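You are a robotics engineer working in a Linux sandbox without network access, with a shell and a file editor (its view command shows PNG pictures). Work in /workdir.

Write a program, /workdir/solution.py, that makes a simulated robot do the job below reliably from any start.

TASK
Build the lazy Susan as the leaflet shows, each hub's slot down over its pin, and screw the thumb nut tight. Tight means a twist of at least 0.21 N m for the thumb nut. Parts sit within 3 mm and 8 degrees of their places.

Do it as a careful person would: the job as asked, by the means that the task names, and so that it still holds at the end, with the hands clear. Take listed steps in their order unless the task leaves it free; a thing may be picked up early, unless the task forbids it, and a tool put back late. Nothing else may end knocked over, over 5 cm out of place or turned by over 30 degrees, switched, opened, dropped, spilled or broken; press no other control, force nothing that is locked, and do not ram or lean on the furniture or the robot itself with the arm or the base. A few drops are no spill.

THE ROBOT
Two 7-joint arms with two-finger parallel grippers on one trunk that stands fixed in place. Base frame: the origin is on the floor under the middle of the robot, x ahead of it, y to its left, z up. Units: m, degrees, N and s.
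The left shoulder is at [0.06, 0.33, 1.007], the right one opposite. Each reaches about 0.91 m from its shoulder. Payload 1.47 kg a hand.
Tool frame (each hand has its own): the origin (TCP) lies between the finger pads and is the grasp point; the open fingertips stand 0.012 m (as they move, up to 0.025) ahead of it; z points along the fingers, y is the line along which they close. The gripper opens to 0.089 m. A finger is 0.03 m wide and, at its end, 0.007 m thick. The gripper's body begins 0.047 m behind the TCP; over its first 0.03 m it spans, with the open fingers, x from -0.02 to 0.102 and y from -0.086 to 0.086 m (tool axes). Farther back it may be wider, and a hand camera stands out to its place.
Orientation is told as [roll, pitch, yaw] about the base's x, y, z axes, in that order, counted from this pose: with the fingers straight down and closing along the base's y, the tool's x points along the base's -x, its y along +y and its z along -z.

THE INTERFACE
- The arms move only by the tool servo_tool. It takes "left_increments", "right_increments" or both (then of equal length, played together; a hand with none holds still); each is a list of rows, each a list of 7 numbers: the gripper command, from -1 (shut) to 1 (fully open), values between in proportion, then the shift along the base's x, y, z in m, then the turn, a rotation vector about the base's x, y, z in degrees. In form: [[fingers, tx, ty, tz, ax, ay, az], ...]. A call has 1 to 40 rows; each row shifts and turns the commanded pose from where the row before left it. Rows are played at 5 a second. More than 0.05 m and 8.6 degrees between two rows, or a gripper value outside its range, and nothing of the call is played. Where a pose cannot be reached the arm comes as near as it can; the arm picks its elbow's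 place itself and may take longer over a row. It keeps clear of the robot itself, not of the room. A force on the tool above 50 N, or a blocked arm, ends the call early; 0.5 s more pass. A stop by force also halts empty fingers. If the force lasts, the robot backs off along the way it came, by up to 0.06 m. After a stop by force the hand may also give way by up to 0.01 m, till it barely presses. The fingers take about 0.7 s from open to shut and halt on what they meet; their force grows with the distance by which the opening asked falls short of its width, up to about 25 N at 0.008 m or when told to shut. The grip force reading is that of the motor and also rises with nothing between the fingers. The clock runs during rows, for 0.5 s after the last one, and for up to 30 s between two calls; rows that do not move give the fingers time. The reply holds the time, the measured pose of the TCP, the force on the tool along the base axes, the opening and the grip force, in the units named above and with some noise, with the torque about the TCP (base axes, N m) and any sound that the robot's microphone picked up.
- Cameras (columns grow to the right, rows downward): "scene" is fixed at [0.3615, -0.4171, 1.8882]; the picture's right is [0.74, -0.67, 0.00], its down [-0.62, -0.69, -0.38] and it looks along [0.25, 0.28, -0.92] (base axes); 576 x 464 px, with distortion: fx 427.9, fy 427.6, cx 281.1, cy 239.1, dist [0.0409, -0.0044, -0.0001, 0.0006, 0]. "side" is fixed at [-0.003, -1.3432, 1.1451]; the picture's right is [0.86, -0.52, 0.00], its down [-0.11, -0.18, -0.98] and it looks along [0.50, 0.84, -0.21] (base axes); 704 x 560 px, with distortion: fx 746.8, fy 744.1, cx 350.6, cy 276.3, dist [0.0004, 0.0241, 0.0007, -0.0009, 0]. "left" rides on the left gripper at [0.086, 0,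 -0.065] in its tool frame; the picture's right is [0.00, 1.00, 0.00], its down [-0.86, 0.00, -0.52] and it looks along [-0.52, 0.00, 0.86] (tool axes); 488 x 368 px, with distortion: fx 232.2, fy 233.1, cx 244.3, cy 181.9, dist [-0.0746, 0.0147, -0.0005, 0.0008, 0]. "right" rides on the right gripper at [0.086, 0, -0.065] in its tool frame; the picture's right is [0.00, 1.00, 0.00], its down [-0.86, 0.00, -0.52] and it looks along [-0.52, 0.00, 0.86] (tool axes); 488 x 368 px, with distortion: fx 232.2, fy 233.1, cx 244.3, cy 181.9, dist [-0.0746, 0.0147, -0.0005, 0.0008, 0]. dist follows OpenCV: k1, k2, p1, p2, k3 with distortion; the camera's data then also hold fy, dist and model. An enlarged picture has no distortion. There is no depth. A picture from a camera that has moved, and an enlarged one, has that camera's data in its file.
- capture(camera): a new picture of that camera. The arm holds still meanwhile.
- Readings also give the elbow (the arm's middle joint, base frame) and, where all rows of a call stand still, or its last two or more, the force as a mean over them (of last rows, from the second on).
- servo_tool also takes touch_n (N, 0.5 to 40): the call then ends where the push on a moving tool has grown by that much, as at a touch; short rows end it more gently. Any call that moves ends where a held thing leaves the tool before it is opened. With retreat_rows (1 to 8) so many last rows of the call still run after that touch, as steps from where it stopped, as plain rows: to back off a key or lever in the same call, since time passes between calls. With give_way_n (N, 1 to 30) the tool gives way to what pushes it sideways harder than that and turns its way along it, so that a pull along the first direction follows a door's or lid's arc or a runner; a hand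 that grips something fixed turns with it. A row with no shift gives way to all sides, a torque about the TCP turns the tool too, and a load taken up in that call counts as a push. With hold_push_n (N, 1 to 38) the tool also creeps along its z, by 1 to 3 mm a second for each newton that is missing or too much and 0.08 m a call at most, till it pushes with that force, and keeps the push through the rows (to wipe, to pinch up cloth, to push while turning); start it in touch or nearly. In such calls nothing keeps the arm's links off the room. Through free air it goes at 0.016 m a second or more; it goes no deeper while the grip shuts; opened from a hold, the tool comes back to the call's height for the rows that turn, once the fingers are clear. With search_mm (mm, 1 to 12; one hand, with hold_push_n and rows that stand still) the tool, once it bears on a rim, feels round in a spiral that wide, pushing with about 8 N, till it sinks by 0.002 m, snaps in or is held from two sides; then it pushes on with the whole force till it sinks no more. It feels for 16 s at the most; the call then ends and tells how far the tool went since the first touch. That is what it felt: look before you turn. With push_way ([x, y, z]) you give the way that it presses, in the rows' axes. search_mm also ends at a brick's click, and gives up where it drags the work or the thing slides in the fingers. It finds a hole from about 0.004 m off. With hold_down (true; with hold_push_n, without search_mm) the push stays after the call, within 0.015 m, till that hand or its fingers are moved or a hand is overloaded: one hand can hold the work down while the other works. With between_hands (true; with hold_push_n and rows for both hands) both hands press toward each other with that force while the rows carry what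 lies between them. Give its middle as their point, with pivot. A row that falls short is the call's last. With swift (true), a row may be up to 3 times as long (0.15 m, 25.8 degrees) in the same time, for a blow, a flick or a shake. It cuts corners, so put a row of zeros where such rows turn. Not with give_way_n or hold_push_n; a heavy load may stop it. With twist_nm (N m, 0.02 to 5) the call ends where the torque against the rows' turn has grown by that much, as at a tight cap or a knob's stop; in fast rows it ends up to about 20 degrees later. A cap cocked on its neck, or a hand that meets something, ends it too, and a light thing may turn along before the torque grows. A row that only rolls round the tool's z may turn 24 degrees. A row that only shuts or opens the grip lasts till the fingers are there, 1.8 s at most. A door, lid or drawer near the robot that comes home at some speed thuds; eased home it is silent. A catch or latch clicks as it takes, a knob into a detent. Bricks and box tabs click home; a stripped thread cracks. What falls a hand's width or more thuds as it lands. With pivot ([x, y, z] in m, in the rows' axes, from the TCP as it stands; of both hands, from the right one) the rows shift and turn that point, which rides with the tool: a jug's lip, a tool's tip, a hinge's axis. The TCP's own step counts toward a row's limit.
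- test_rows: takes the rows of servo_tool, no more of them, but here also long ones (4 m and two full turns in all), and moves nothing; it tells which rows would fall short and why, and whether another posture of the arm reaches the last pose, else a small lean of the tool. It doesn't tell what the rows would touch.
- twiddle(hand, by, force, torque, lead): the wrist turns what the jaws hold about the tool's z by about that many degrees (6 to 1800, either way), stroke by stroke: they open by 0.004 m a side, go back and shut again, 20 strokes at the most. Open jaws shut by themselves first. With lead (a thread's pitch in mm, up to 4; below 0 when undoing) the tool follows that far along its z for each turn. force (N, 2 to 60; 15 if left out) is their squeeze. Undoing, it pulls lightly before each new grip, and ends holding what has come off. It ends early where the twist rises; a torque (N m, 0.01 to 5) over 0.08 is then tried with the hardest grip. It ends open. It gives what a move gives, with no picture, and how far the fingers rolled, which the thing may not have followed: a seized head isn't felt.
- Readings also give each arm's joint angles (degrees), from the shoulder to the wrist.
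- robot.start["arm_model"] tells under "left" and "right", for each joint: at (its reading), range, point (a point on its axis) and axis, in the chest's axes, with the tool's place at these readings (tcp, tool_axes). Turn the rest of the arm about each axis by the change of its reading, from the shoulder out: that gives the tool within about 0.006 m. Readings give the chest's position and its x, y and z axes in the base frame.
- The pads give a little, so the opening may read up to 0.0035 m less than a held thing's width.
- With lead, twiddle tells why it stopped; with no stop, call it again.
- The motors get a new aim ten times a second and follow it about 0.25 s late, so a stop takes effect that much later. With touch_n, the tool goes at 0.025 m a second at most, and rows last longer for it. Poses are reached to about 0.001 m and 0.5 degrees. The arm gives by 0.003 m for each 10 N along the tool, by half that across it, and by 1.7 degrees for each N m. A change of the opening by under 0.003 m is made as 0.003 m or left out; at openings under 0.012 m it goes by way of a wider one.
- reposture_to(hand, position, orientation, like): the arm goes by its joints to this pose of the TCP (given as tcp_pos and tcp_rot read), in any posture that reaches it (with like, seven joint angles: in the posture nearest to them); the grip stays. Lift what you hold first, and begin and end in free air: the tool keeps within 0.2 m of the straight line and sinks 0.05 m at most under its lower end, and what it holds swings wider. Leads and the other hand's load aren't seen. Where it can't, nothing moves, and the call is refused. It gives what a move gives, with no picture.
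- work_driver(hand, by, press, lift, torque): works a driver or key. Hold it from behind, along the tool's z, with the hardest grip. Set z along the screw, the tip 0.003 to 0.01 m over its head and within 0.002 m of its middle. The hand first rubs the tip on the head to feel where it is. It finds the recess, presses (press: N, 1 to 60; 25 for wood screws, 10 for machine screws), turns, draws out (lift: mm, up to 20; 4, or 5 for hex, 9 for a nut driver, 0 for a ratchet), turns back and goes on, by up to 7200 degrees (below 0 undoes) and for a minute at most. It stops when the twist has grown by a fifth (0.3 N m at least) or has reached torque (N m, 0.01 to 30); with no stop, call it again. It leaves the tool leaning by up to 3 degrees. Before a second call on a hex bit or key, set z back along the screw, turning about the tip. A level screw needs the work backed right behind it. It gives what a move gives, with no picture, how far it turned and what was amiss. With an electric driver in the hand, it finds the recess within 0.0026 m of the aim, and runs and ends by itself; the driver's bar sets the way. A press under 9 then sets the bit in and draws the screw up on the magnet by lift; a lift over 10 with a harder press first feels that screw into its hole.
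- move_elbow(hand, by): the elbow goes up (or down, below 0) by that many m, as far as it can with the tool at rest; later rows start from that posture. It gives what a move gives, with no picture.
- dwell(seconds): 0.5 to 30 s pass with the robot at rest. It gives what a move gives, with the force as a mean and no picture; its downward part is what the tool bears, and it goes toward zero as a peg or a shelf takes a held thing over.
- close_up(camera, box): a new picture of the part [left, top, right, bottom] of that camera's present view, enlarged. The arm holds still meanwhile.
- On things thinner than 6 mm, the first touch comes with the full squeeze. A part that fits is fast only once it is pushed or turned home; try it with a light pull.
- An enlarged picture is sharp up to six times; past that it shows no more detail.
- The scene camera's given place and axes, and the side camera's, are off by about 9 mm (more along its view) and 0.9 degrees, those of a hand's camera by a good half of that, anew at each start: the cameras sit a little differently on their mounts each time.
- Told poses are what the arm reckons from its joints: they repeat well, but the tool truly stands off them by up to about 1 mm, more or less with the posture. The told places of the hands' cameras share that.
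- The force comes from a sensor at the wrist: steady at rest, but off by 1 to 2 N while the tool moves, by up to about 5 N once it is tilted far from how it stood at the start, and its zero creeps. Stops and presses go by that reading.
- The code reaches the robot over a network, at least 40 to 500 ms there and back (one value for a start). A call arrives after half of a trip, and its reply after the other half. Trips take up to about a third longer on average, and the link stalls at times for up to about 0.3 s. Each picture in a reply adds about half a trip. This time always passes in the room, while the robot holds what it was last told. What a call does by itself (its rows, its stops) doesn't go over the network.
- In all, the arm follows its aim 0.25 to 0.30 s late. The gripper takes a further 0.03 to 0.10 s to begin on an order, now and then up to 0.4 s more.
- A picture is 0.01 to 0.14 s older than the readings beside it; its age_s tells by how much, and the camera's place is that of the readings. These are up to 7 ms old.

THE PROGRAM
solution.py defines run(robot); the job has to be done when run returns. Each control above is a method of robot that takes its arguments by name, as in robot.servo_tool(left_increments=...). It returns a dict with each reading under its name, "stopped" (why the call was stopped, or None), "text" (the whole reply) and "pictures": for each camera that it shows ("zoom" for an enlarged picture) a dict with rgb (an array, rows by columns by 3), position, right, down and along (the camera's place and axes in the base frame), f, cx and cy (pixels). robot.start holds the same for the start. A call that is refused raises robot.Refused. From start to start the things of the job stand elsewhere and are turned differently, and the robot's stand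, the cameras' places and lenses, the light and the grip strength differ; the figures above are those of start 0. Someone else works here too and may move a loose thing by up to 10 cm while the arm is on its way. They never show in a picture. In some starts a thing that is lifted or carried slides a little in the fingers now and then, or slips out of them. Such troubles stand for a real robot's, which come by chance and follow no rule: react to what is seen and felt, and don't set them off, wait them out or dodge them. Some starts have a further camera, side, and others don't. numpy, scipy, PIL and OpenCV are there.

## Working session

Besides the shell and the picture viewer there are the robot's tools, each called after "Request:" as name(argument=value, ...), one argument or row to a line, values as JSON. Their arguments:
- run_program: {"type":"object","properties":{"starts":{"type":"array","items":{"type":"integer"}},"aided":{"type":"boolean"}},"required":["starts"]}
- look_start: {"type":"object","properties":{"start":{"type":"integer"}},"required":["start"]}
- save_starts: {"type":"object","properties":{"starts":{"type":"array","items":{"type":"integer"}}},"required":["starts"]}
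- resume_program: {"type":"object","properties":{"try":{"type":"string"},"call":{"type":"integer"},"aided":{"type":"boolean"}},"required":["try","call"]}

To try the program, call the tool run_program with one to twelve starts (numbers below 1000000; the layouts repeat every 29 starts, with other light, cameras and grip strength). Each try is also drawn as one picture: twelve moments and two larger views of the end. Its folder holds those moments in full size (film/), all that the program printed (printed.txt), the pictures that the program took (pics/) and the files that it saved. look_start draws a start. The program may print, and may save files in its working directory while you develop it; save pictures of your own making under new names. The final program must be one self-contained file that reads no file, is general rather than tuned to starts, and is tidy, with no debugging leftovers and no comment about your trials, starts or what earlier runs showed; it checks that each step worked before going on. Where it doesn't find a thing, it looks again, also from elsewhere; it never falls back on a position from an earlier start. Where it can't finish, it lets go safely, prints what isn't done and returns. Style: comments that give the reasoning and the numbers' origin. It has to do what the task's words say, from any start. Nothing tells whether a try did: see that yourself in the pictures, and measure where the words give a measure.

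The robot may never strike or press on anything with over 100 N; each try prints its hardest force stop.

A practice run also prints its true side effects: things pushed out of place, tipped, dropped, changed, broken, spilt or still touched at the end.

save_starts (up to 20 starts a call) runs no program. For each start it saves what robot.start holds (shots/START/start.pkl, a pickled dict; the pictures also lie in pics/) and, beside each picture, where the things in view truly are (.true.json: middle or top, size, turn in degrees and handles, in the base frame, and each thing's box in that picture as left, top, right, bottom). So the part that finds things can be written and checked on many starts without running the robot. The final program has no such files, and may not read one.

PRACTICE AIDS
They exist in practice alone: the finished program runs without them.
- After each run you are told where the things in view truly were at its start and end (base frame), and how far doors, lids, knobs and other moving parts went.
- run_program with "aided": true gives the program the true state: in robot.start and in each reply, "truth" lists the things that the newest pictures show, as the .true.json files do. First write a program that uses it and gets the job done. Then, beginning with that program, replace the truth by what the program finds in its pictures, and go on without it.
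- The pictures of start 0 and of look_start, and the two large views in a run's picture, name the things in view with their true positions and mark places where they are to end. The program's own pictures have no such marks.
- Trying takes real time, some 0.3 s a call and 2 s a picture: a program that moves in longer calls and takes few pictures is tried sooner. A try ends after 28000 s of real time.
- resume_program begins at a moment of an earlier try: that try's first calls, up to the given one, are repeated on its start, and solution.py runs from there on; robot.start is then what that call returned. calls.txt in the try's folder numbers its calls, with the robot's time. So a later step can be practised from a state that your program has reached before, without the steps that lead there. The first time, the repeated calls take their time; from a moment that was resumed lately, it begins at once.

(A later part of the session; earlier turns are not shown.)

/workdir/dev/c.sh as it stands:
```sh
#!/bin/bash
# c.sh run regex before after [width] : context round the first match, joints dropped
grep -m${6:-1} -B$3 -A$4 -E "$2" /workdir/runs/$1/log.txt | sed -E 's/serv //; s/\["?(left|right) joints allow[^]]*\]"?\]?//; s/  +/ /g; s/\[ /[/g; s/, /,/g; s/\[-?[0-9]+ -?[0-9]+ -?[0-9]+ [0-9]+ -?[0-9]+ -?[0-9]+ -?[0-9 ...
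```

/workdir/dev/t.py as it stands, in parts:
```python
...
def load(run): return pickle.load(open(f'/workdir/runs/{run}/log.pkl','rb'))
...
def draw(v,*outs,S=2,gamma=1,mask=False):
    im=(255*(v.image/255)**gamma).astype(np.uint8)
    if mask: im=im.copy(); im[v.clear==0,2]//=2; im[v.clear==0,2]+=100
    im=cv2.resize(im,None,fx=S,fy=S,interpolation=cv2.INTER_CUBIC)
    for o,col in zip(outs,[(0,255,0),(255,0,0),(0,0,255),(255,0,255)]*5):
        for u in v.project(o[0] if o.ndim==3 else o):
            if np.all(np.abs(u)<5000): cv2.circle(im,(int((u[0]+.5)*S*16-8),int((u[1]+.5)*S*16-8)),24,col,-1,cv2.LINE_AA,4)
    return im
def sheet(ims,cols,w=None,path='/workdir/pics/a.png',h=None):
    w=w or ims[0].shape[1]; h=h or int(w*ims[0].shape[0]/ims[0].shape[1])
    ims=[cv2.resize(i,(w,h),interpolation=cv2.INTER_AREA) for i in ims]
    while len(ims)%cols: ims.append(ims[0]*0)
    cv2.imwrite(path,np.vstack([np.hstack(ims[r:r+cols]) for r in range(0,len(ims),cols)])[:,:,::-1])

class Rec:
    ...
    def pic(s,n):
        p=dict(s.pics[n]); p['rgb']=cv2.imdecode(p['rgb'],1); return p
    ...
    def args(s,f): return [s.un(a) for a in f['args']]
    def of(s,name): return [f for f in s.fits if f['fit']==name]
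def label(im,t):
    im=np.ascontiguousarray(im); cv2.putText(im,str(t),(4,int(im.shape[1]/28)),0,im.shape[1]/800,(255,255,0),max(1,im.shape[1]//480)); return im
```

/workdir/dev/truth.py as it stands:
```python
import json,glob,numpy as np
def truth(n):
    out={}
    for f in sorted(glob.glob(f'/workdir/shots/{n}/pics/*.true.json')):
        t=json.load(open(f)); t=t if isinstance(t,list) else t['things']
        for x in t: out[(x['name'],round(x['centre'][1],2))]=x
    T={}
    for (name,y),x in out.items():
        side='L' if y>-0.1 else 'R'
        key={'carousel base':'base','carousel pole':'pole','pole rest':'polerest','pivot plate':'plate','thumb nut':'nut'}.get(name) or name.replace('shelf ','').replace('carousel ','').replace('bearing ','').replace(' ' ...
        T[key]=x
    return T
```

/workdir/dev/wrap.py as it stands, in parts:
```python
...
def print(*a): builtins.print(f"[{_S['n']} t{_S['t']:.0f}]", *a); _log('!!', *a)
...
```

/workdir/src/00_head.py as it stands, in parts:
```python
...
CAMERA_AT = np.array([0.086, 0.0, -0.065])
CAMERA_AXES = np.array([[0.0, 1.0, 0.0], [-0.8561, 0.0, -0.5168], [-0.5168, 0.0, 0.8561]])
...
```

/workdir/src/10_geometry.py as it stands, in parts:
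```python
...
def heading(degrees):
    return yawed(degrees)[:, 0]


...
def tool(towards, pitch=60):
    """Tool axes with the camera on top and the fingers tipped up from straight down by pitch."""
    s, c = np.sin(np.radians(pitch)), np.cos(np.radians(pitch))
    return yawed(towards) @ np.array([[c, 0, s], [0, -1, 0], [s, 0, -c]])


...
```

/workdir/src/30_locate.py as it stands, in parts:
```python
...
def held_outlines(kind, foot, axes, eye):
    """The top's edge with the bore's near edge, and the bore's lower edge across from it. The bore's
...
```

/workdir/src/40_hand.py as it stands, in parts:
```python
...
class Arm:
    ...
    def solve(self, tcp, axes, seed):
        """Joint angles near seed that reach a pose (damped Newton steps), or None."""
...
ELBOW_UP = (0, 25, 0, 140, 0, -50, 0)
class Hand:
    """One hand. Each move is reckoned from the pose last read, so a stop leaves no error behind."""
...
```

Request:
run_program(
  starts=[5,7,11,15,17,18],
  aided=true,
)

```text
start 5: the program ran to its end; ended at 1495 s after 684 calls; force stops 0; side effects: none; picture: runs/034_start5/film.png
truly, at the start (base frame, m): carousel base middle [0.734, -0.117, 0.761], turned -92.0 degrees; carousel pole middle [0.563, -0.062, 0.759], turned -9.0 degrees; shelf pin middle [0.703, 0.038, 0.757], turned -112.0 degrees; shelf hub middle [0.551, 0.134, 0.751], turned -96.0 degrees; bearing ring middle [0.552, 0.214, 0.744], turned -89.0 degrees; carousel shelf middle [0.755, 0.225, 0.755], turned -90.0 degrees; shelf collar middle [0.591, 0.305, 0.747], turned -101.0 degrees; shelf pin middle [0.75, -0.291, 0.757], turned -93.0 degrees; shelf hub middle [0.647, -0.387, 0.751], turned -102.0 degrees; bearing ring middle [0.659, -0.285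, 0.744], turned -53.0 degrees; carousel shelf middle [0.846, -0.465, 0.755], turned -91.0 degrees; shelf collar middle [0.621, -0.468, 0.747], turned -75.0 degrees; pivot plate middle [0.557, 0.383, 0.746], turned -91.0 degrees; thumb nut middle [0.641, -0.543, 0.747], turned -90.0 degrees; pole rest middle [0.564, -0.061, 0.749], turned -99.0 degrees; pin rest middle [0.703, 0.038, 0.748], turned -112.0 degrees
truly, at the end (base frame, m): carousel base middle [0.734, -0.117, 0.761], turned -92.0 degrees; carousel pole middle [0.735, -0.117, 0.892], turned 88.0 degrees; shelf pin middle [0.735, -0.117, 0.801], turned -92.0 degrees; shelf hub middle [0.735, -0.117, 0.922], turned -93.0 degrees; bearing ring middle [0.735, -0.116, 0.937], turned -109.0 degrees; carousel shelf middle [0.735, -0.116, 0.841], turned -115.0 degrees; shelf collar middle [0.735, -0.117, 0.978], turned -134.0 degrees; shelf pin middle [0.735, -0.117, 0.916], turned 88.0 degrees; shelf hub middle [0.735, -0.117, 0.807], turned -92.0 degrees; bearing ring middle [0.734, -0.117, 0.822], turned -39.0 degrees; carousel shelf middle [0.735, -0.117, 0.956], turned -63.0 degrees; shelf collar middle [0.735, -0.116, 0.863], turned -44.0 degrees; pivot plate middle [0.734, -0.117, 1.013], turned -139.0 degrees; thumb nut middle [0.648, -0.549, 0.747], turned -94.0 degrees; pin rest middle [0.748, -0.291, 0.748], turned -93.0 degrees; pin rest middle [0.703, 0.038, 0.748], turned -112.0 degrees
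[171 t409] INJECT collar at [ 0.625 -0.438  0.809] over 0.07
[173 t414] fit the lower collar: the collar slipped out of the fingers
[210 t496] INJECT pin at [ 0.702 -0.211  0.896] over 0.07
[212 t500] fit the upper pin: the pin slipped out of the fingers
[319 t732] fit the upper shelf: the shelf has shifted too far in the fingers
[338 t778] fit the upper shelf: the shelf has shifted too far in the fingers
[403 t924] INJECT plate at [ 0.669 -0.045  1.026] over 0.08
[405 t931] fit the pivot plate: the plate slipped out of the fingers
[458 t1046] screw the thumb nut tight: the right arm does not reach [ 0.73 -0.13  1.07]
[484 t1098] screw the thumb nut tight: the right arm does not reach [ 0.73 -0.13  1.07]
[508 t1146] screw the thumb nut tight: the right arm does not reach [ 0.73 -0.13  1.07]
[532 t1194] screw the thumb nut tight: the right arm does not reach [ 0.73 -0.13  1.07]
[556 t1241] screw the thumb nut tight: the right arm does not reach [ 0.73 -0.13  1.07]
[580 t1286] screw the thumb nut tight: the right arm does not reach [ 0.73 -0.13  1.07]
[606 t1337] screw the thumb nut tight: the right arm does not reach [ 0.73 -0.13  1.07]
[630 t1383] screw the thumb nut tight: the right arm does not reach [ 0.73 -0.13  1.07]
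[654 t1430] screw the thumb nut tight: the right arm does not reach [ 0.73 -0.13  1.07]
[678 t1478] screw the thumb nut tight: the right arm does not reach [ 0.73 -0.13  1.07]
[678 t1478] Stopped: ten attempts failed. Not done: screw the thumb nut tight.
calls 684 time 1494 cpu 138

start 7: the program ran to its end; ended at 1926 s after 890 calls; force stops 0; side effects: carousel nut on the floor; picture: runs/034_start7/film.png
truly, at the start (base frame, m): carousel base middle [0.737, -0.105, 0.761], turned -92.0 degrees; carousel pole middle [0.558, -0.1, 0.759], turned 5.0 degrees; shelf pin middle [0.703, 0.054, 0.757], turned -76.0 degrees; shelf hub middle [0.569, 0.124, 0.751], turned -102.0 degrees; bearing ring middle [0.56, 0.191, 0.744], turned -76.0 degrees; carousel shelf middle [0.755, 0.225, 0.755], turned -90.0 degrees; shelf collar middle [0.582, 0.265, 0.747], turned -96.0 degrees; shelf pin middle [0.674, -0.264, 0.757], turned -82.0 degrees; shelf hub middle [0.57, -0.314, 0.751], turned -103.0 degrees; bearing ring middle [0.595, -0.383, 0.744], turned -70.0 degrees; carousel shelf middle [0.784, -0.453, 0.755], turned -81.0 degrees; shelf collar middle [0.542, -0.489, 0.747], turned -88.0 degrees; pivot plate middle [0.574, 0.392, 0.746], turned -112.0 degrees; thumb nut middle [0.581, -0.59, 0.747], turned -67.0 degrees; pole rest middle [0.559, -0.099, 0.749], turned -85.0 degrees; pin rest middle [0.674, -0.263, 0.748], turned -82.0 degrees
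truly, at the end (base frame, m): carousel base middle [0.737, -0.105, 0.761], turned -92.0 degrees; carousel pole middle [0.737, -0.105, 0.892], turned 88.0 degrees; shelf pin middle [0.737, -0.106, 0.801], turned 88.0 degrees; shelf hub middle [0.737, -0.106, 0.922], turned -92.0 degrees; bearing ring middle [0.737, -0.105, 0.937], turned -92.0 degrees; carousel shelf middle [0.736, -0.106, 0.841], turned -114.0 degrees; shelf collar middle [0.736, -0.106, 0.863], turned -122.0 degrees; shelf pin middle [0.737, -0.106, 0.916], turned -92.0 degrees; shelf hub middle [0.737, -0.105, 0.807], turned -92.0 degrees; bearing ring middle [0.736, -0.106, 0.822], turned -50.0 degrees; carousel shelf middle [0.737, -0.106, 0.956], turned -52.0 degrees; shelf collar middle [0.736, -0.106, 0.978], turned -53.0 degrees; pivot plate middle [0.737, -0.105, 1.013], turned -152.0 degrees; thumb nut middle [0.211, 0.177, 0.007], turned 58.0 degrees; pin rest middle [0.724, -0.308, 0.748], turned 1.0 degrees; pin rest middle [0.703, 0.054, 0.748], turned -76.0 degrees
[30 t69] stand the pole in the base: it found no way there; nothing moved
[76 t172] INJECT pin at [ 0.69  -0.083  0.81 ] over 0.06
[78 t176] fit the lower pin: the pin slipped out of the fingers
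[152 t316] INJECT ring at [ 0.604 -0.356  0.81 ] over 0.07
[154 t320] fit the lower ring: the ring slipped out of the fingers
[311 t623] INJECT ring at [0.585 0.138 0.835] over 0.10
[313 t627] fit the upper ring: the ring slipped out of the fingers
[357 t712] INJECT shelf at [ 0.79  -0.413  0.853] over 0.11
[359 t719] fit the upper shelf: the shelf slipped out of the fingers
[450 t894] INJECT nut at [ 0.696 -0.201  1.022] over 0.08
[452 t901] screw the thumb nut tight: the nut slipped out of the fingers
[502 t1014] screw the thumb nut tight: no nut is to be seen
[546 t1115] screw the thumb nut tight: no nut is to be seen
[600 t1244] screw the thumb nut tight: no nut is to be seen
[653 t1375] screw the thumb nut tight: no nut is to be seen
[690 t1457] screw the thumb nut tight: no nut is to be seen
[739 t1565] screw the thumb nut tight: no nut is to be seen
[783 t1664] screw the thumb nut tight: no nut is to be seen
[836 t1791] screw the thumb nut tight: no nut is to be seen
[889 t1926] screw the thumb nut tight: no nut is to be seen
[889 t1926] Stopped: ten attempts failed. Not done: screw the thumb nut tight.
calls 889 time 1926 cpu 302

start 11: the program ran to its end; ended at 746 s after 350 calls; force stops 0; side effects: none; picture: runs/034_start11/film.png
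truly, at the start (base frame, m): carousel base middle [0.802, -0.084, 0.761], turned -84.0 degrees; carousel pole middle [0.574, -0.121, 0.759], turned 7.0 degrees; shelf pin middle [0.736, 0.078, 0.757], turned -61.0 degrees; shelf hub middle [0.562, 0.084, 0.751], turned -109.0 degrees; bearing ring middle [0.591, 0.207, 0.744], turned -75.0 degrees; carousel shelf middle [0.772, 0.258, 0.755], turned -92.0 degrees; shelf collar middle [0.559, 0.143, 0.747], turned -90.0 degrees; shelf pin middle [0.666, -0.284, 0.757], turned -109.0 degrees; shelf hub middle [0.655, -0.366, 0.751], turned -87.0 degrees; bearing ring middle [0.558, -0.312, 0.744], turned -99.0 degrees; carousel shelf middle [0.866, -0.373, 0.755], turned -100.0 degrees; shelf collar middle [0.557, -0.474, 0.747], turned -61.0 degrees; pivot plate middle [0.578, 0.389, 0.746], turned -79.0 degrees; thumb nut middle [0.555, -0.578, 0.747], turned -58.0 degrees; pole rest middle [0.574, -0.121, 0.749], turned -83.0 degrees; pin rest middle [0.666, -0.284, 0.748], turned -109.0 degrees
truly, at the end (base frame, m): carousel base middle [0.802, -0.084, 0.761], turned -84.0 degrees; carousel pole middle [0.803, -0.084, 0.892], turned 96.0 degrees; shelf pin middle [0.65, 0.199, 0.743], turned 31.0 degrees; shelf hub middle [0.803, -0.084, 0.807], turned -86.0 degrees; bearing ring middle [0.591, 0.207, 0.744], turned -75.0 degrees; carousel shelf middle [0.778, 0.261, 0.755], turned -92.0 degrees; shelf collar middle [0.802, -0.084, 0.863], turned -103.0 degrees; shelf pin middle [0.802, -0.084, 0.801], turned -85.0 degrees; shelf hub middle [0.655, -0.366, 0.751], turned -87.0 degrees; bearing ring middle [0.803, -0.085, 0.822], turned -86.0 degrees; carousel shelf middle [0.803, -0.084, 0.841], turned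 -79.0 degrees; shelf collar middle [0.557, -0.474, 0.747], turned -61.0 degrees; pivot plate middle [0.578, 0.389, 0.746], turned -79.0 degrees; thumb nut middle [0.555, -0.578, 0.747], turned -58.0 degrees; pin rest middle [0.666, -0.284, 0.748], turned -110.0 degrees; pin rest middle [0.736, 0.078, 0.748], turned -62.0 degrees
[66 t134] fit the lower pin: the left arm does not reach [0.72 0.07 0.8 ]
[79 t164] INJECT pin at [0.647 0.205 0.805] over 0.07
[81 t170] fit the lower pin: the pin slipped out of the fingers
[137 t276] INJECT hub at [0.601 0.051 0.842] over 0.10
[139 t279] fit the lower hub: the hub slipped out of the fingers
[252 t493] fit the upper pin: the fingers did not shut on the pin
[264 t517] fit the upper pin: the fingers did not shut on the pin
[267 t523] fit the upper pin: the pin is not where it was seen
[290 t586] fit the upper pin: the fingers did not shut on the pin
[293 t592] fit the upper pin: the pin is not where it was seen
[306 t625] fit the upper pin: the fingers did not shut on the pin
[318 t652] fit the upper pin: the fingers did not shut on the pin
[321 t657] fit the upper pin: the pin is not where it was seen
[346 t733] fit the upper pin: the fingers did not shut on the pin
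[349 t739] fit the upper pin: the pin is not where it was seen
[349 t739] Stopped: ten attempts failed. Not done: fit the upper pin, fit the upper hub, fit the upper ring, fit the upper shelf, fit the upper collar, fit the pivot plate, screw the thumb nut tight.
calls 350 time 746 cpu 184

start 15: the program ran to its end; ended at 623 s after 304 calls; force stops 0; side effects: none; picture: runs/034_start15/film.png
truly, at the start (base frame, m): carousel base middle [0.765, -0.097, 0.761], turned -99.0 degrees; carousel pole middle [0.56, -0.106, 0.759], turned -3.0 degrees; shelf pin middle [0.637, 0.06, 0.757], turned -86.0 degrees; shelf hub middle [0.575, 0.131, 0.751], turned -62.0 degrees; bearing ring middle [0.57, 0.21, 0.744], turned -88.0 degrees; carousel shelf middle [0.761, 0.248, 0.755], turned -90.0 degrees; shelf collar middle [0.551, 0.27, 0.747], turned -94.0 degrees; shelf pin middle [0.652, -0.255, 0.757], turned -89.0 degrees; shelf hub middle [0.608, -0.339, 0.751], turned -83.0 degrees; bearing ring middle [0.665, -0.488, 0.744], turned -96.0 degrees; carousel shelf middle [0.855, -0.398, 0.755], turned -99.0 degrees; shelf collar middle [0.554, -0.415, 0.747], turned -70.0 degrees; pivot plate middle [0.581, 0.337, 0.746], turned -93.0 degrees; thumb nut middle [0.637, -0.427, 0.747], turned -79.0 degrees; pin rest middle [0.637, 0.06, 0.748], turned -86.0 degrees; pole rest middle [0.561, -0.105, 0.749], turned -93.0 degrees
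truly, at the end (base frame, m): carousel base middle [0.765, -0.097, 0.761], turned -99.0 degrees; carousel pole middle [0.765, -0.097, 0.892], turned 81.0 degrees; shelf pin middle [0.765, -0.098, 0.917], turned -99.0 degrees; shelf hub middle [0.644, 0.402, 0.751], turned -61.0 degrees; bearing ring middle [0.765, -0.097, 0.822], turned -97.0 degrees; carousel shelf middle [0.761, 0.248, 0.755], turned -90.0 degrees; shelf collar middle [0.551, 0.27, 0.747], turned -94.0 degrees; shelf pin middle [0.765, -0.097, 0.801], turned -99.0 degrees; shelf hub middle [0.765, -0.097, 0.807], turned -99.0 degrees; bearing ring middle [0.665, -0.488, 0.744], turned -96.0 degrees; carousel shelf middle [0.765, -0.097, 0.841], turned -76.0 degrees; shelf collar middle [0.765, -0.098, 0.863], turned -42.0 degrees; pivot plate middle [0.581, 0.337, 0.746], turned -93.0 degrees; thumb nut middle [0.637, -0.427, 0.747], turned -79.0 degrees; pin rest middle [0.652, -0.255, 0.748], turned -89.0 degrees; pin rest middle [0.637, 0.06, 0.748], turned -86.0 degrees
[252 t514] INJECT hub at [ 0.682 -0.011  0.985] over 0.15
[254 t519] fit the upper hub: the hub slipped out of the fingers
[279 t582] fit the upper hub: the hub lay awkwardly
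[282 t584] fit the upper hub: the hub's slot is not to be seen
[285 t589] fit the upper hub: the hub's slot is not to be seen
[288 t594] fit the upper hub: the hub's slot is not to be seen
[291 t599] fit the upper hub: the hub's slot is not to be seen
[294 t603] fit the upper hub: the hub's slot is not to be seen
[297 t608] fit the upper hub: the hub's slot is not to be seen
[300 t613] fit the upper hub: the hub's slot is not to be seen
[303 t619] fit the upper hub: the hub's slot is not to be seen
[303 t619] Stopped: ten attempts failed. Not done: fit the upper hub, fit the upper ring, fit the upper shelf, fit the upper collar, fit the pivot plate, screw the thumb nut tight.
calls 304 time 623 cpu 84

start 17: the program ran to its end; ended at 1181 s after 603 calls; force stops 0; side effects: none; picture: runs/034_start17/film.png
truly, at the start (base frame, m): carousel base middle [0.774, -0.105, 0.761], turned -97.0 degrees; carousel pole middle [0.572, -0.128, 0.759], turned -8.0 degrees; shelf pin middle [0.659, 0.058, 0.757], turned -98.0 degrees; shelf hub middle [0.562, 0.099, 0.751], turned -89.0 degrees; bearing ring middle [0.549, 0.165, 0.744], turned -87.0 degrees; carousel shelf middle [0.759, 0.232, 0.755], turned -93.0 degrees; shelf collar middle [0.55, 0.27, 0.747], turned -74.0 degrees; shelf pin middle [0.654, -0.276, 0.757], turned -83.0 degrees; shelf hub middle [0.572, -0.329, 0.751], turned -91.0 degrees; bearing ring middle [0.554, -0.399, 0.744], turned -92.0 degrees; carousel shelf middle [0.821, -0.441, 0.755], turned -92.0 degrees; shelf collar middle [0.549, -0.47, 0.747], turned -105.0 degrees; pivot plate middle [0.559, 0.378, 0.746], turned -81.0 degrees; thumb nut middle [0.646, -0.449, 0.747], turned -87.0 degrees; pole rest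 middle [0.573, -0.127, 0.749], turned -98.0 degrees; pin rest middle [0.654, -0.275, 0.748], turned -83.0 degrees
truly, at the end (base frame, m): carousel base middle [0.774, -0.105, 0.761], turned -97.0 degrees; carousel pole middle [0.774, -0.105, 0.892], turned 80.0 degrees; shelf pin middle [0.773, -0.105, 0.801], turned -102.0 degrees; shelf hub middle [0.774, -0.105, 0.807], turned -102.0 degrees; bearing ring middle [0.773, -0.105, 0.822], turned -104.0 degrees; carousel shelf middle [0.774, -0.105, 0.841], turned -120.0 degrees; shelf collar middle [0.773, -0.105, 0.978], turned -105.0 degrees; shelf pin middle [0.774, -0.105, 0.916], turned -100.0 degrees; shelf hub middle [0.774, -0.106, 0.922], turned -100.0 degrees; bearing ring middle [0.774, -0.106, 0.937], turned -70.0 degrees; carousel shelf middle [0.773, -0.105, 0.956], turned -70.0 degrees; shelf collar middle [0.774, -0.105, 0.863], turned -76.0 degrees; pivot plate middle [0.774, -0.104, 1.013], turned -130.0 degrees; thumb nut middle [0.774, -0.105, 1.026], turned -42.0 degrees; pin rest middle [0.654, -0.275, 0.748], turned -83.0 degrees; pin rest middle [0.659, 0.057, 0.748], turned -97.0 degrees
[347 t629] INJECT plate at [0.582 0.313 0.848] over 0.11
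[349 t632] fit the pivot plate: the plate slipped out of the fingers
[384 t688] INJECT nut at [ 0.653 -0.426  0.81 ] over 0.07
[386 t692] screw the thumb nut tight: the nut slipped out of the fingers
[600 t1171] The thumb nut took 0.34 N m.
[600 t1171] The lazy Susan is built.
calls 603 time 1180 cpu 86

start 18: the program ran to its end; ended at 1703 s after 780 calls; force stops 0; side effects: none; picture: runs/034_start18/film.png
truly, at the start (base frame, m): carousel base middle [0.782, -0.096, 0.761], turned -81.0 degrees; carousel pole middle [0.564, -0.07, 0.759], turned 0.0 degrees; shelf pin middle [0.716, 0.077, 0.757], turned -99.0 degrees; shelf hub middle [0.588, 0.128, 0.751], turned -91.0 degrees; bearing ring middle [0.585, 0.213, 0.744], turned -81.0 degrees; carousel shelf middle [0.77, 0.243, 0.755], turned -89.0 degrees; shelf collar middle [0.566, 0.276, 0.747], turned -90.0 degrees; shelf pin middle [0.641, -0.312, 0.757], turned -81.0 degrees; shelf hub middle [0.57, -0.31, 0.751], turned -110.0 degrees; bearing ring middle [0.573, -0.396, 0.744], turned -91.0 degrees; carousel shelf middle [0.849, -0.436, 0.755], turned -95.0 degrees; shelf collar middle [0.67, -0.397, 0.747], turned -113.0 degrees; pivot plate middle [0.586, 0.338, 0.746], turned -94.0 degrees; thumb nut middle [0.584, -0.54, 0.747], turned -115.0 degrees; pin rest middle [0.641, -0.311, 0.748], turned -81.0 degrees; pole rest middle [0.565, -0.069, 0.749], turned -90.0 degrees
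truly, at the end (base frame, m): carousel base middle [0.782, -0.096, 0.761], turned -81.0 degrees; carousel pole middle [0.782, -0.096, 0.892], turned 97.0 degrees; shelf pin middle [0.783, -0.096, 0.801], turned -83.0 degrees; shelf hub middle [0.783, -0.096, 0.807], turned -83.0 degrees; bearing ring middle [0.782, -0.097, 0.937], turned -96.0 degrees; carousel shelf middle [0.782, -0.096, 0.841], turned -115.0 degrees; shelf collar middle [0.782, -0.097, 0.978], turned -137.0 degrees; shelf pin middle [0.783, -0.096, 0.916], turned -83.0 degrees; shelf hub middle [0.783, -0.096, 0.922], turned -83.0 degrees; bearing ring middle [0.782, -0.096, 0.822], turned -69.0 degrees; carousel shelf middle [0.782, -0.097, 0.956], turned -70.0 degrees; shelf collar middle [0.782, -0.095, 0.863], turned -85.0 degrees; pivot plate middle [0.782, -0.096, 1.013], turned -119.0 degrees; thumb nut middle [0.782, -0.096, 1.026], turned -13.0 degrees; pin rest middle [0.64, -0.312, 0.748], turned -80.0 degrees; pin rest middle [0.716, 0.078, 0.748], turned -99.0 degrees
[66 t154] INJECT pin at [ 0.726 -0.027  0.796] over 0.04
[68 t158] fit the lower pin: the pin slipped out of the fingers
[124 t271] INJECT hub at [0.632 0.064 0.87 ] over 0.13
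[126 t275] fit the lower hub: the hub slipped out of the fingers
[133 t285] fit the lower hub: the hub's slot is not to be seen
[218 t469] INJECT collar at [ 0.674 -0.369  0.81 ] over 0.07
[220 t472] fit the lower collar: the collar slipped out of the fingers
[258 t548] INJECT pin at [ 0.734 -0.104  0.918] over 0.09
[260 t552] fit the upper pin: the pin slipped out of the fingers
[284 t614] fit the upper pin: the pin lay awkwardly
[286 t617] fit the upper pin: the pin is not where it was seen
[298 t645] fit the upper pin: the fingers met something beside the pin
[315 t683] fit the upper pin: the pin lay awkwardly
[364 t772] INJECT hub at [ 0.602 -0.269  0.842] over 0.10
[366 t776] fit the upper hub: the hub slipped out of the fingers
[422 t885] INJECT shelf at [ 0.848 -0.437  0.785] over 0.05
[424 t889] fit the upper shelf: the shelf slipped out of the fingers
[487 t1009] INJECT plate at [0.621 0.239 0.872] over 0.13
[489 t1013] fit the pivot plate: the plate slipped out of the fingers
[525 t1080] INJECT nut at [ 0.752 -0.158  1.042] over 0.10
[527 t1087] screw the thumb nut tight: the nut slipped out of the fingers
[551 t1151] screw the thumb nut tight: the nut lay awkwardly
[777 t1694] The thumb nut took 0.26 N m.
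[777 t1694] The lazy Susan is built.
calls 780 time 1703 cpu 166
```

```bash
cd /workdir; dev/c.sh 034_start5 "does not reach" 14 0 210 | sed 's/F \[[^]]*\] M [^ ]* //' ; grep -B7 -m1 "does not reach" runs/034_start5/log.txt | grep -oE "\[[- 0-9]+\] .*" | cut -c1-200; dev/c.sh 034_start5 "shifted too far" 3 0 150 2; dev/c.sh 034_start7 "no way there" 3 0; dev/c.sh 034_start11 "does not reach" 7 0 220
```

```text
447 t1028 r 3 [0.6293 -0.5386 0.7687] az-20 o 0.0312  
448 t1030 r 6 [0.6287 -0.5391 0.8135] az-20 o 0.0312  
449 t1032 r 3 [0.6287 -0.5389 0.8437] az-20 o 0.0312  
450 t1036 r 13 [0.6971 -0.1902 1.0697] az62 o 0.0312  
451 zoom r nut[0.703,-0.18,1.049]y-8t1 plate[0.734,-0.117,1.013]y-139t0
 ~ locate_held V451 nut -> ([0.7024 -0.18 1.042 ] R[0.6 0.2 82.1] 0.860)
452 zoom r nut[0.703,-0.18,1.049]y-8t1 plate[0.734,-0.117,1.013]y-139t0
 ~ locate_pole_top V452 -> ([0.7339 -0.1168 1.0069] 0.735)
453 t1039 r 4 [0.7037 -0.1752 1.0689] az62 o 0.0312  ['right hand out of reach,approached as far as the arm can: row 1 (row 1: the arm is stretched; short by 0.019 ']
454 t1040 move r 0 [0.7037 -0.1756 1.0696] az62 o 0.0312  ['right hand out of reach,approached as far as the arm can: row 1']
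455 t1042 r 4 [0.7039 -0.1723 1.0693] az62 o 0.0312  ['right hand out of reach,approached as far as the arm can: row 1 (row 1: the arm is stretched; short by 0.024 ']
456 t1043 move r 0 [0.7038 -0.1722 1.0694] az62 o 0.0312  ['right hand out of reach,approached as far as the arm can: row 1']
457 t1044 r 4 [0.7042 -0.1689 1.0684] az62 o 0.0312  ['right hand out of reach,approached as far as the arm can: row 1 (row 1: the arm is stretched; short by 0.023 ']
458 t1046 move r 0 [0.7042 -0.169 1.0683] az62 o 0.0312  ['right hand out of reach,approached as far as the arm can: row 1']
!! screw the thumb nut tight: the right arm does not reach [0.73 -0.13 1.07]
[  1  64 -37  23 -89 -81 104]  ['right hand out of reach, approached as far as the arm can: row 1 (row 1: the arm is stretched; short by 0.019 ']
[  2  62 -38  28 -89 -81 101]  ['right hand out of reach, approached as far as the arm can: row 1']
[  3  61 -38  30 -89 -81 101]  ['right hand out of reach, approached as far as the arm can: row 1 (row 1: the arm is stretched; short by 0.024 ']
[  3  61 -38  30 -89 -81 101]  ['right hand out of reach, approached as far as the arm can: row 1']
[  4  61 -38  30 -89 -81 100]  ['right hand out of reach, approached as far as the arm can: row 1 (row 1: the arm is stretched; short by 0.023 ']
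[  4  61 -38  30 -89 -81 100]  ['right hand out of reach, approached as far as the arm can: row 1']
318 t732 r 8 [0.657 -0.1437 1.0782] az18 F [0.0,-0.5,-1.6] M 0.01 o 0.0332  
319 zoom r shelf[0.667,-0.135,1.056]y-62t0 ring[0.734,-0.117,0.937]y-109t1
 ~ locate_held V319 shelf -> ([0.6643 -0.1412 1.043 ] R[-0.7 10.5 27.6] 0.327)
!! fit the upper shelf: the shelf has shifted too far in the fingers
--
337 t778 r 8 [0.6556 -0.1379 1.0768] az18 F [0.4,1.5,-1.6] M -0.04 o 0.0332  
338 zoom r shelf[0.668,-0.14,1.056]y-63t0 ring[0.734,-0.117,0.937]y-109t1
 ~ locate_held V338 shelf -> ([0.6672 -0.1343 1.0404] R[0.2 0. 28. ] 0.265)
!! fit the upper shelf: the shelf has shifted too far in the fingers
 ~ locate_lying_pole V29 -> ([0.5589 -0.0999 0.759 ] 94.697 [0.9195 0.4198 0.2324])
 ~ locate_lying_pole V29 -> ([0.5591 -0.1005 0.759 ] 274.800 [0.9317 0.6251 0.5338])
30 t69 r 4 [0.4832 -0.127 0.9151] az26 F [-0.2,-0.2,-0.1] M 0.0 o 0.0339  
REFUSED reposture_to it found no way there; nothing moved
 ~ locate_lying_pin (V58 V60) -> ([0.7372 0.0777 0.7567] R[-22. 88. 22.] 0.810)
61 t130 l 4 [0.7056 0.0668 0.8061] az26 F [1.0,-0.2,0.5] M 0.1 o 0.0173  ['left hand out of reach,approached as far as the arm can: row 2 (row 2: the arm is stretched; short by 0.02 m ']
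62 t130 move l 0 [0.7053 0.0653 0.807 ] az26 F [0.7,-0.3,0.8] M 0.08 o 0.0173  ['left hand out of reach,approached as far as the arm can: row 1']
63 t132 l 3 [0.7056 0.0669 0.8062] az26 F [0.6,-0.4,0.7] M 0.09 o 0.0173  ['left hand out of reach,approached as far as the arm can: row 1 (row 1: the arm is stretched; short by 0.019 m']
64 t132 move l 0 [0.7055 0.0669 0.8062] az26 F [0.5,-0.5,0.7] M 0.1 o 0.0173  ['left hand out of reach,approached as far as the arm can: row 1']
65 t134 l 3 [0.7059 0.0682 0.806 ] az26 F [0.6,-0.5,0.9] M 0.1 o 0.0173  ['left hand out of reach,approached as far as the arm can: row 1 (row 1: the arm is stretched; short by 0.018 m']
66 t134 move l 0 [0.7058 0.0681 0.8058] az26 F [0.4,-0.4,1.0] M 0.08 o 0.0173  ['left hand out of reach,approached as far as the arm can: row 1']
!! fit the lower pin: the left arm does not reach [0.72 0.07 0.8 ]
```

```bash
cd /workdir; dev/c.sh 034_start11 "did not shut" 14 2 170; grep -h "~ over" runs/034*/log.txt | awk '{a[$3]=a[$3]" "$4} END{for(k in a) print k, a[k]}'
```

```text
241 t470 l 4 [0.738 -0.0481 0.9254] az-29 F [0.3,-0.9,1.3] M 0.08 o 0.0241  
== fit the upper pin
242 t473 l 11 [0.5529 0.2152 0.8357] az-13 F [0.4,-1.1,1.2] M 0.12 o 0.0201  
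 ~ map 243 plate(0.579,0.388;0.88) ring(0.591,0.207;0.74) pin(0.642,0.199;0.47) shelf(0.770,0.255;0.98)
244 zoom l ring[0.591,0.207,0.744]y-75t0 pin[0.65,0.199,0.743]y31t90
245 t480 l 8 [0.568 0.1601 0.8357] az28 F [0.6,-0.7,0.8] M 0.11 o 0.0201  
246 zoom l ring[0.591,0.207,0.744]y-75t0 pin[0.65,0.199,0.743]y31t90
 ~ locate_lying_pin (V244 V246) -> ([0.6489 0.1979 0.7465] R[46.5 88.3 -41.3] 0.940)
247 t483 l 7 [0.5496 0.3204 0.8895] az27 F [0.7,-1.1,0.8] M 0.15 o 0.0201  
248 t486 repo l 0 [0.5498 0.3203 0.9105] az124 F [0.2,-0.1,0.1] M -0.01 o 0.0201  
249 t488 l 7 [0.6512 0.195 0.8013] az124 F [0.2,-0.2,0.0] M 0.0 o 0.0201  
250 t490 l 14 [0.6511 0.1953 0.7918] az124 F [0.4,0.4,0.5] M 0.01 o 0.0204  touch ['stop 6 (left hand): F was asked; the commanded pose now li']
251 t492 l 3 [0.6511 0.1952 0.7918] az124 F [0.2,-0.1,0.1] M -0.01 o 0.0  
252 t493 l 3 [0.6512 0.195 0.7921] az124 F [0.0,-0.4,0.8] M -0.01 o 0.0221  
!! fit the upper pin: the fingers did not shut on the pin
253 t496 l 13 [0.5497 0.3201 0.8899] az0 F [0.5,-0.9,1.1] M 0.11 o 0.0221  
254 t499 l 7 [0.5706 0.2458 0.8353] az-33 F [0.2,-0.8,1.3] M 0.06 o 0.0187  
shelf  0.5 0.8 1.1 -0.1 0.6 0.3 0.5 0.4 0.9 0.7
plate  0.8 0.6 0.6 0.7
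ring  0.7 0.6 0.9 -0.1 0.9 0.4 0.8 0.0 1.0 0.4
hub  1.1 0.7 1.1 -0.1 0.6 0.5 0.7 0.1 0.9 0.3
collar  0.9 0.6 0.3 0.1 0.8 -0.1 0.5 -0.2 0.4 0.6
```

```bash
cd /workdir; cat > dev/q6.py <<'EOF'
from t import *
R=Rec('034_start5'); ims=[]
for f in R.of('locate_held'):
    v,kind,foot,axes=R.args(f)
    if kind=='shelf' and v.n>300:
        T=min([t for t in R.pics[v.n]['truth'] if 'carousel shelf'==t['name']],key=lambda t:-t['centre'][2])
        print(v.n,foot,T['centre'],T['tilt'],f['out'][0],f['out'][2])
        ims.append(label(draw(v,*held_outlines(kind,foot,axes,v.eye),*held_outlines(kind,*f['out'][:2],v.eye),S=1.5),v.n))
R=Rec('034_start15')
for n in sorted(R.pics):
    if n in (281,284,287) or (255<n<262 and R.pics[n]['cam'] and R.pics[n]['rgb'] is not None and len(ims)<5): ims.append(label(cv2.resize(R.pic(n)['rgb'],None,fx=1.5,fy=1.5),n))
sheet(ims[:6],3,w=640)
EOF
cd dev; python3 q6.py; cat > q7.py <<'EOF'
from t import *
import re
st=pickle.load(open('/workdir/shots/0/start.pkl','rb'))
class Rb: start=st
Hs={'r':Hand(Rb,'right'),'l':Hand(Rb,'left')}
print(Hs['r'].arm.solve(np.array([0.73,-0.13,1.07]),tool(62),ELBOW_UP), Hs['l'].arm.solve(np.array([0.72,0.07,0.8]),tool(26),ELBOW_UP))
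for az in range(22,66,8): print(az,Hs['r'].arm.solve(np.array([0.734,-0.117,1.07])-0.012*heading(az),tool(az),ELBOW_UP).round())
for az in range(-22,36,8): print(az,np.round(Hs['l'].arm.solve(np.array([0.737,0.078,0.78])-0.016*heading(az),tool(az),ELBOW_UP)))
EOF
python3 q7.py; grep -h -E "^[0-9]+ t[0-9]+ serv r 1[0-9] .*az(4[0-9]|5[0-9]|6[0-9]) " ../runs/03[34]*/log.txt | grep -E " 1\.0[0-9]* *\]" | sed -E 's/F \[[^]]*\] M [^ ]* //' | awk 'NR%12==0' | cut -c1-120 | head -20
```

```text
319 [ 0.6689 -0.1398  1.0423] [0.667, -0.135, 1.056] 0 [ 0.6643 -0.1412  1.043 ] 0.32653061224489793
338 [ 0.667  -0.1341  1.041 ] [0.668, -0.14, 1.056] 0 [ 0.6672 -0.1343  1.0404] 0.2653061224489796
357 [ 0.6687 -0.1394  1.0416] [0.668, -0.136, 1.056] 0 [ 0.668  -0.1364  1.0418] 0.9583333333333334
None None
22 [ -8.  16.  25. 113. -12.  -7.   3.]
30 [-41.  31.  59. 106. -56.   0.  26.]
38 [-51.  51.  79. 103. -67.  13.  17.]
46 [  -3.   39.    7.   62. -127.  -44.  107.]
54 [  -2.   51.    6.   41. -130.  -57.  109.]
369 t703 serv r 12 [ 0.7563 -0.1068  1.0494] az53 o 0.0429 [ -28   65   56   64 -131  -31   73]  
417 t818 serv r 12 [ 0.7572 -0.1078  1.0459] az53 o 0.0433 [ -28   65   55   64 -130  -31   73]  
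360 t643 serv r 13 [ 0.7111 -0.1268  1.0814] az60 o 0.0435 [ -31   56   50   69 -124  -42   72]  
411 t768 serv r 13 [ 0.7314 -0.0921  1.0479] az60 o 0.0435 [ -26   66   56   61 -135  -38   77]  
459 t893 serv r 13 [ 0.7317 -0.0916  1.0449] az60 o 0.0432 [ -27   66   57   61 -136  -37   77]  
362 t715 serv r 12 [ 0.7468 -0.0894  1.0492] az54 o 0.0429 [ -28   65   58   66 -131  -30   72]  
410 t832 serv r 12 [ 0.7467 -0.0901  1.0467] az55 o 0.0431 [ -29   66   60   65 -136  -29   76]  
325 t603 serv r 13 [ 0.723  -0.2196  1.0712] az63 o 0.032 [-59  75  97  93 -39  45 -42]  
379 t735 serv r 11 [ 0.7803 -0.1014  1.0501] az48 o 0.0428 [ -26   64   53   65 -120  -26   66]  
427 t864 serv r 11 [ 0.7805 -0.1018  1.0466] az48 o 0.0428 [ -26   65   55   64 -124  -25   69]  
479 t998 serv r 11 [ 0.7801 -0.1019  1.0444] az48 o 0.0428 [ -27   67   59   63 -132  -24   72]  
376 t675 serv r 14 [ 0.7445 -0.1163  1.0491] az58 o 0.0432 [ -26   65   52   58 -133  -40   77]  
424 t795 serv r 14 [ 0.7441 -0.1165  1.046 ] az58 o 0.0428 [ -27   67   56   58 -137  -38   79]  
428 t774 serv r 12 [ 0.7669 -0.113   1.0502] az52 o 0.0436 [ -25   65   52   59 -129  -33   75]  
476 t898 serv r 12 [ 0.7668 -0.1115  1.0472] az52 o 0.0432 [ -26   66   53   59 -130  -33   74]  
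524 t1020 serv r 12 [ 0.7673 -0.1121  1.0451] az52 o 0.0432 [ -26   67   56   58 -135  -32   78]  
561 t1170 serv r 12 [ 0.7192 -0.2225  1.0702] az63 o 0.0308 [-60  78  99  93 -44  47 -39]  
613 t1297 serv r 11 [ 0.7765 -0.1035  1.0485] az48 o 0.0428 [ -28   64   55   66 -122  -25   66]  
661 t1422 serv r 11 [ 0.7761 -0.1036  1.0463] az48 o 0.0428 [ -29   66   58   67 -125  -23   66]  
713 t1557 serv r 11 [ 0.7761 -0.1031  1.0439] az48 o 0.0428 [ -29   67   60   66 -130  -22   70]  Traceback (most recent call last):
  File "/workdir/dev/q7.py", line 7, in <module>
    for az in range(22,66,8): print(az,Hs['r'].arm.solve(np.array([0.734,-0.117,1.07])-0.012*heading(az),tool(az),ELBOW_UP).round())
                                       ^^^^^^^^^^^^^^^^^^^^^^^^^^^^^^^^^^^^^^^^^^^^^^^^^^^^^^^^^^^^^^^^^^^^^^^^^^^^^^^^^^^^^^^^^^
AttributeError: 'NoneType' object has no attribute 'round'
```

View /workdir/pics/a.png

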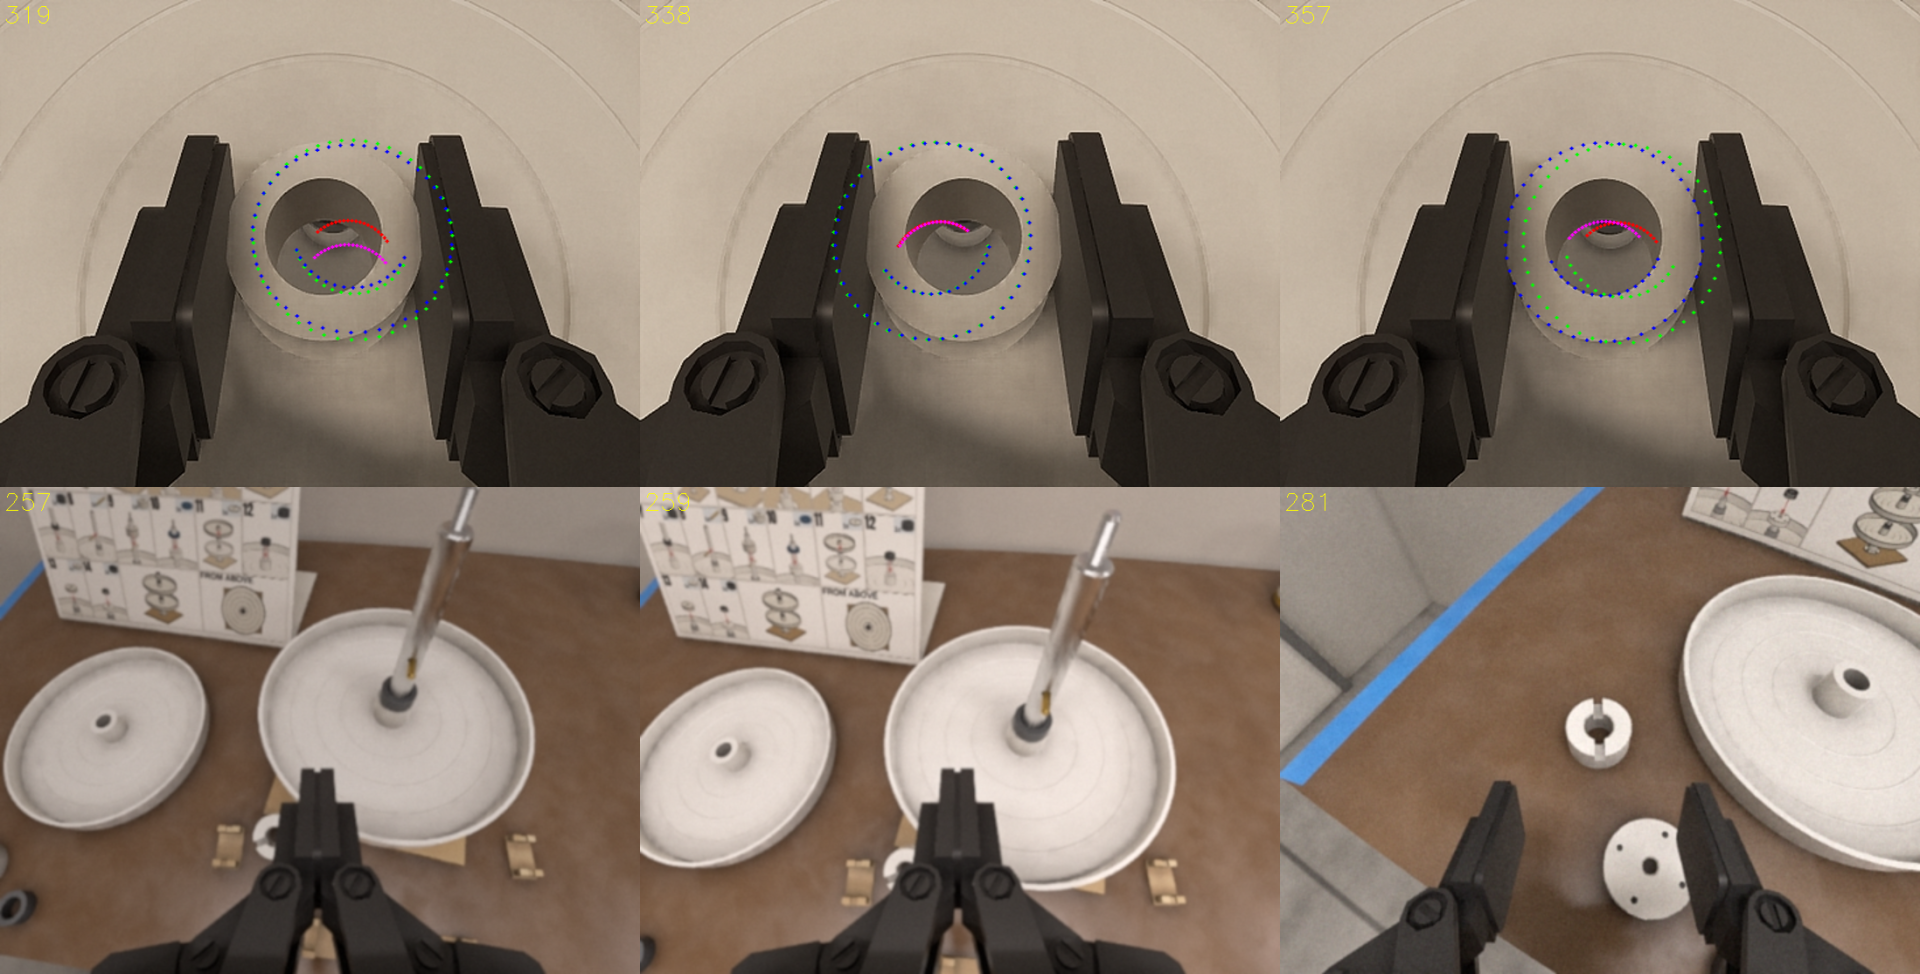

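```bash
cd /workdir/dev; cat > q9.py <<'EOF'
from t import *
import re,os
D=[]
for run in sorted(os.listdir('/workdir/runs')):
    if not run.startswith(('033','034')): continue
    R=Rec(run); last={'l':[], 'r':[]}
    for l in open(f'/workdir/runs/{run}/log.txt'):
        m=re.match(r'(\d+) t\d+ \w+ ([lr]) \d+ \[([^]]*)\].*?\[([- \d]+)\] ',l)
        if m: last[m[2]].append((int(m[1]),np.array(m[3].split(),float),m[4]))
    for n,p in R.pics.items():
        prev=[x for x in last[p['cam'][0]] if x[0]<n][-1]
        u,_,v=np.linalg.svd(np.array([p['right'],p['down'],p['along']])); ax=(u@v).T@CAMERA_AXES
        d=np.linalg.norm(np.array(p['position'])-ax@CAMERA_AT-prev[1]); D.append(d)
        if d>0.0015: print(run,n,round(d*1e3,1),prev[1],prev[2])
print(np.percentile(D,[50,80,90,95,98,99])*1e3,len(D))
EOF
python3 q9.py; sed -n '/^317 /,/^320 /p' ../runs/034_start5/log.txt | cut -c1-200
```

```text
033_start0 184 1.6 [ 0.6859 -0.1869  0.9313] -19  37  14 104 -85 -39  44
033_start0 189 1.7 [ 0.6859 -0.1869  0.9313] -19  37  14 104 -85 -39  44
033_start10 24 2.2 [ 0.63   -0.0984  0.8317]  53  50  -6 102  43 -34 -18
033_start10 245 4.5 [ 0.6598 -0.1249  1.0699]  18   5   6 126  28 -11 -26
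033_start10 246 3.7 [ 0.6598 -0.1249  1.0699]  18   5   6 126  28 -11 -26
033_start12 108 1.6 [ 0.6504 -0.0326  1.0727]  32  14   0 114   0  -8   0
033_start13 245 4.2 [ 0.6606 -0.114   1.0701]  19   5   2 126   9 -11  -8
033_start14 282 1.5 [ 0.6769 -0.1112  1.0686]  18   8   8 120  39 -10 -36
033_start5 170 1.8 [ 0.6578 -0.1425  1.0702]  11   3  10 128  17 -12 -15
033_start9 165 1.8 [ 0.6725 -0.1337  1.0707]  18   6   1 125   7 -11  -6
034_start11 117 1.6 [0.7648 0.0504 0.8213] -30  85  63  82 -80   2  -1
034_start11 126 1.6 [0.7648 0.0504 0.8213] -30  85  63  82 -80   2  -1
034_start17 278 2.3 [ 0.6977 -0.1294  1.0689]  23  10  -6 120  -2 -10   3
034_start17 279 1.6 [ 0.6977 -0.1294  1.0689]  23  10  -6 120  -2 -10   3
034_start5 32 1.6 [ 0.5879 -0.0673  0.8217]  20  48   4  69   9  82 119
034_start5 255 1.7 [0.6966 0.019  0.9349] -25  52  48  98 -82 -10  31
034_start5 319 5.2 [ 0.657  -0.1437  1.0782]   6   2  10 128 -10 -10   8
034_start5 338 5.6 [ 0.6556 -0.1379  1.0768]   3   2  17 128  11 -11 -10
034_start5 357 3.0 [ 0.657  -0.1432  1.0779]   3   2  16 128   8 -11  -8
034_start5 494 1.6 [ 0.6303 -0.5406  0.8016]  -4  44 -20 130  -6 -53  16
034_start7 134 1.6 [ 0.659  -0.1325  1.0708]  16   4   2 128   2 -11  -2
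034_start7 145 1.6 [ 0.5109 -0.3751  0.8349]   3  28  -9 162  -2 -70   4
034_start7 146 1.6 [ 0.5109 -0.3751  0.8349]   3  28  -9 162  -2 -70   4
034_start7 172 1.5 [ 0.6616 -0.1293  1.0695]  24   4  -4 127   4 -12  -3
034_start7 241 1.5 [ 0.615  -0.3254  0.8354] -20  45  -7 111 -85 -60  29
034_start7 333 1.5 [ 0.6687 -0.0617  1.0674]  35  20  -1 106  10  -6  -9
034_start7 377 1.5 [ 0.6598 -0.1312  1.0783] -20   6  30 117 -73  -6  66
034_start7 476 1.6 [ 0.6165 -0.0519  1.0956]  29   0   0 116 -76  22  87
034_start7 528 1.5 [ 0.5381 -0.1588  0.8896] -10  20   8 147 -50 -49   9
034_start7 610 1.6 [ 0.6521 -0.2356  1.0298]  -16   32    3   87 -111  -58   73
034_start7 614 1.7 [ 0.6519 -0.2362  1.0945] -77  68 101 114 -41  33 -28
034_start7 818 2.1 [ 0.5306 -0.249   0.8891]  36  29   6 129  90 -60 -26
[0.7183 1.0284 1.2046 1.3411 1.515  1.6429] 1479
317 t728 serv r 10 [ 0.7865 -0.3085  1.0937] az18 F [0.3, 0.2, -1.5] M 0.02 o 0.0332 [-52  35  60  99 -35   6   2]  
318 t732 serv r 8 [ 0.657  -0.1437  1.0782] az18 F [0.0, -0.5, -1.6] M 0.01 o 0.0332 [  6   2  10 128 -10 -10   8]  
319 zoom r shelf[0.667, -0.135, 1.056]y-62t0 ring[0.734, -0.117, 0.937]y-109t1
  ~ locate_held V319 shelf -> ([ 0.6643 -0.1412  1.043 ] R[-0.7 10.5 27.6] 0.327)
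!! fit the upper shelf: the shelf has shifted too far in the fingers
320 t736 serv r 8 [ 0.7867 -0.3062  1.0926] az-10 F [0.5, 0.5, -2.1] M -0.03 o 0.0332 [ 45  27 -47 102  19   1   3]  
```

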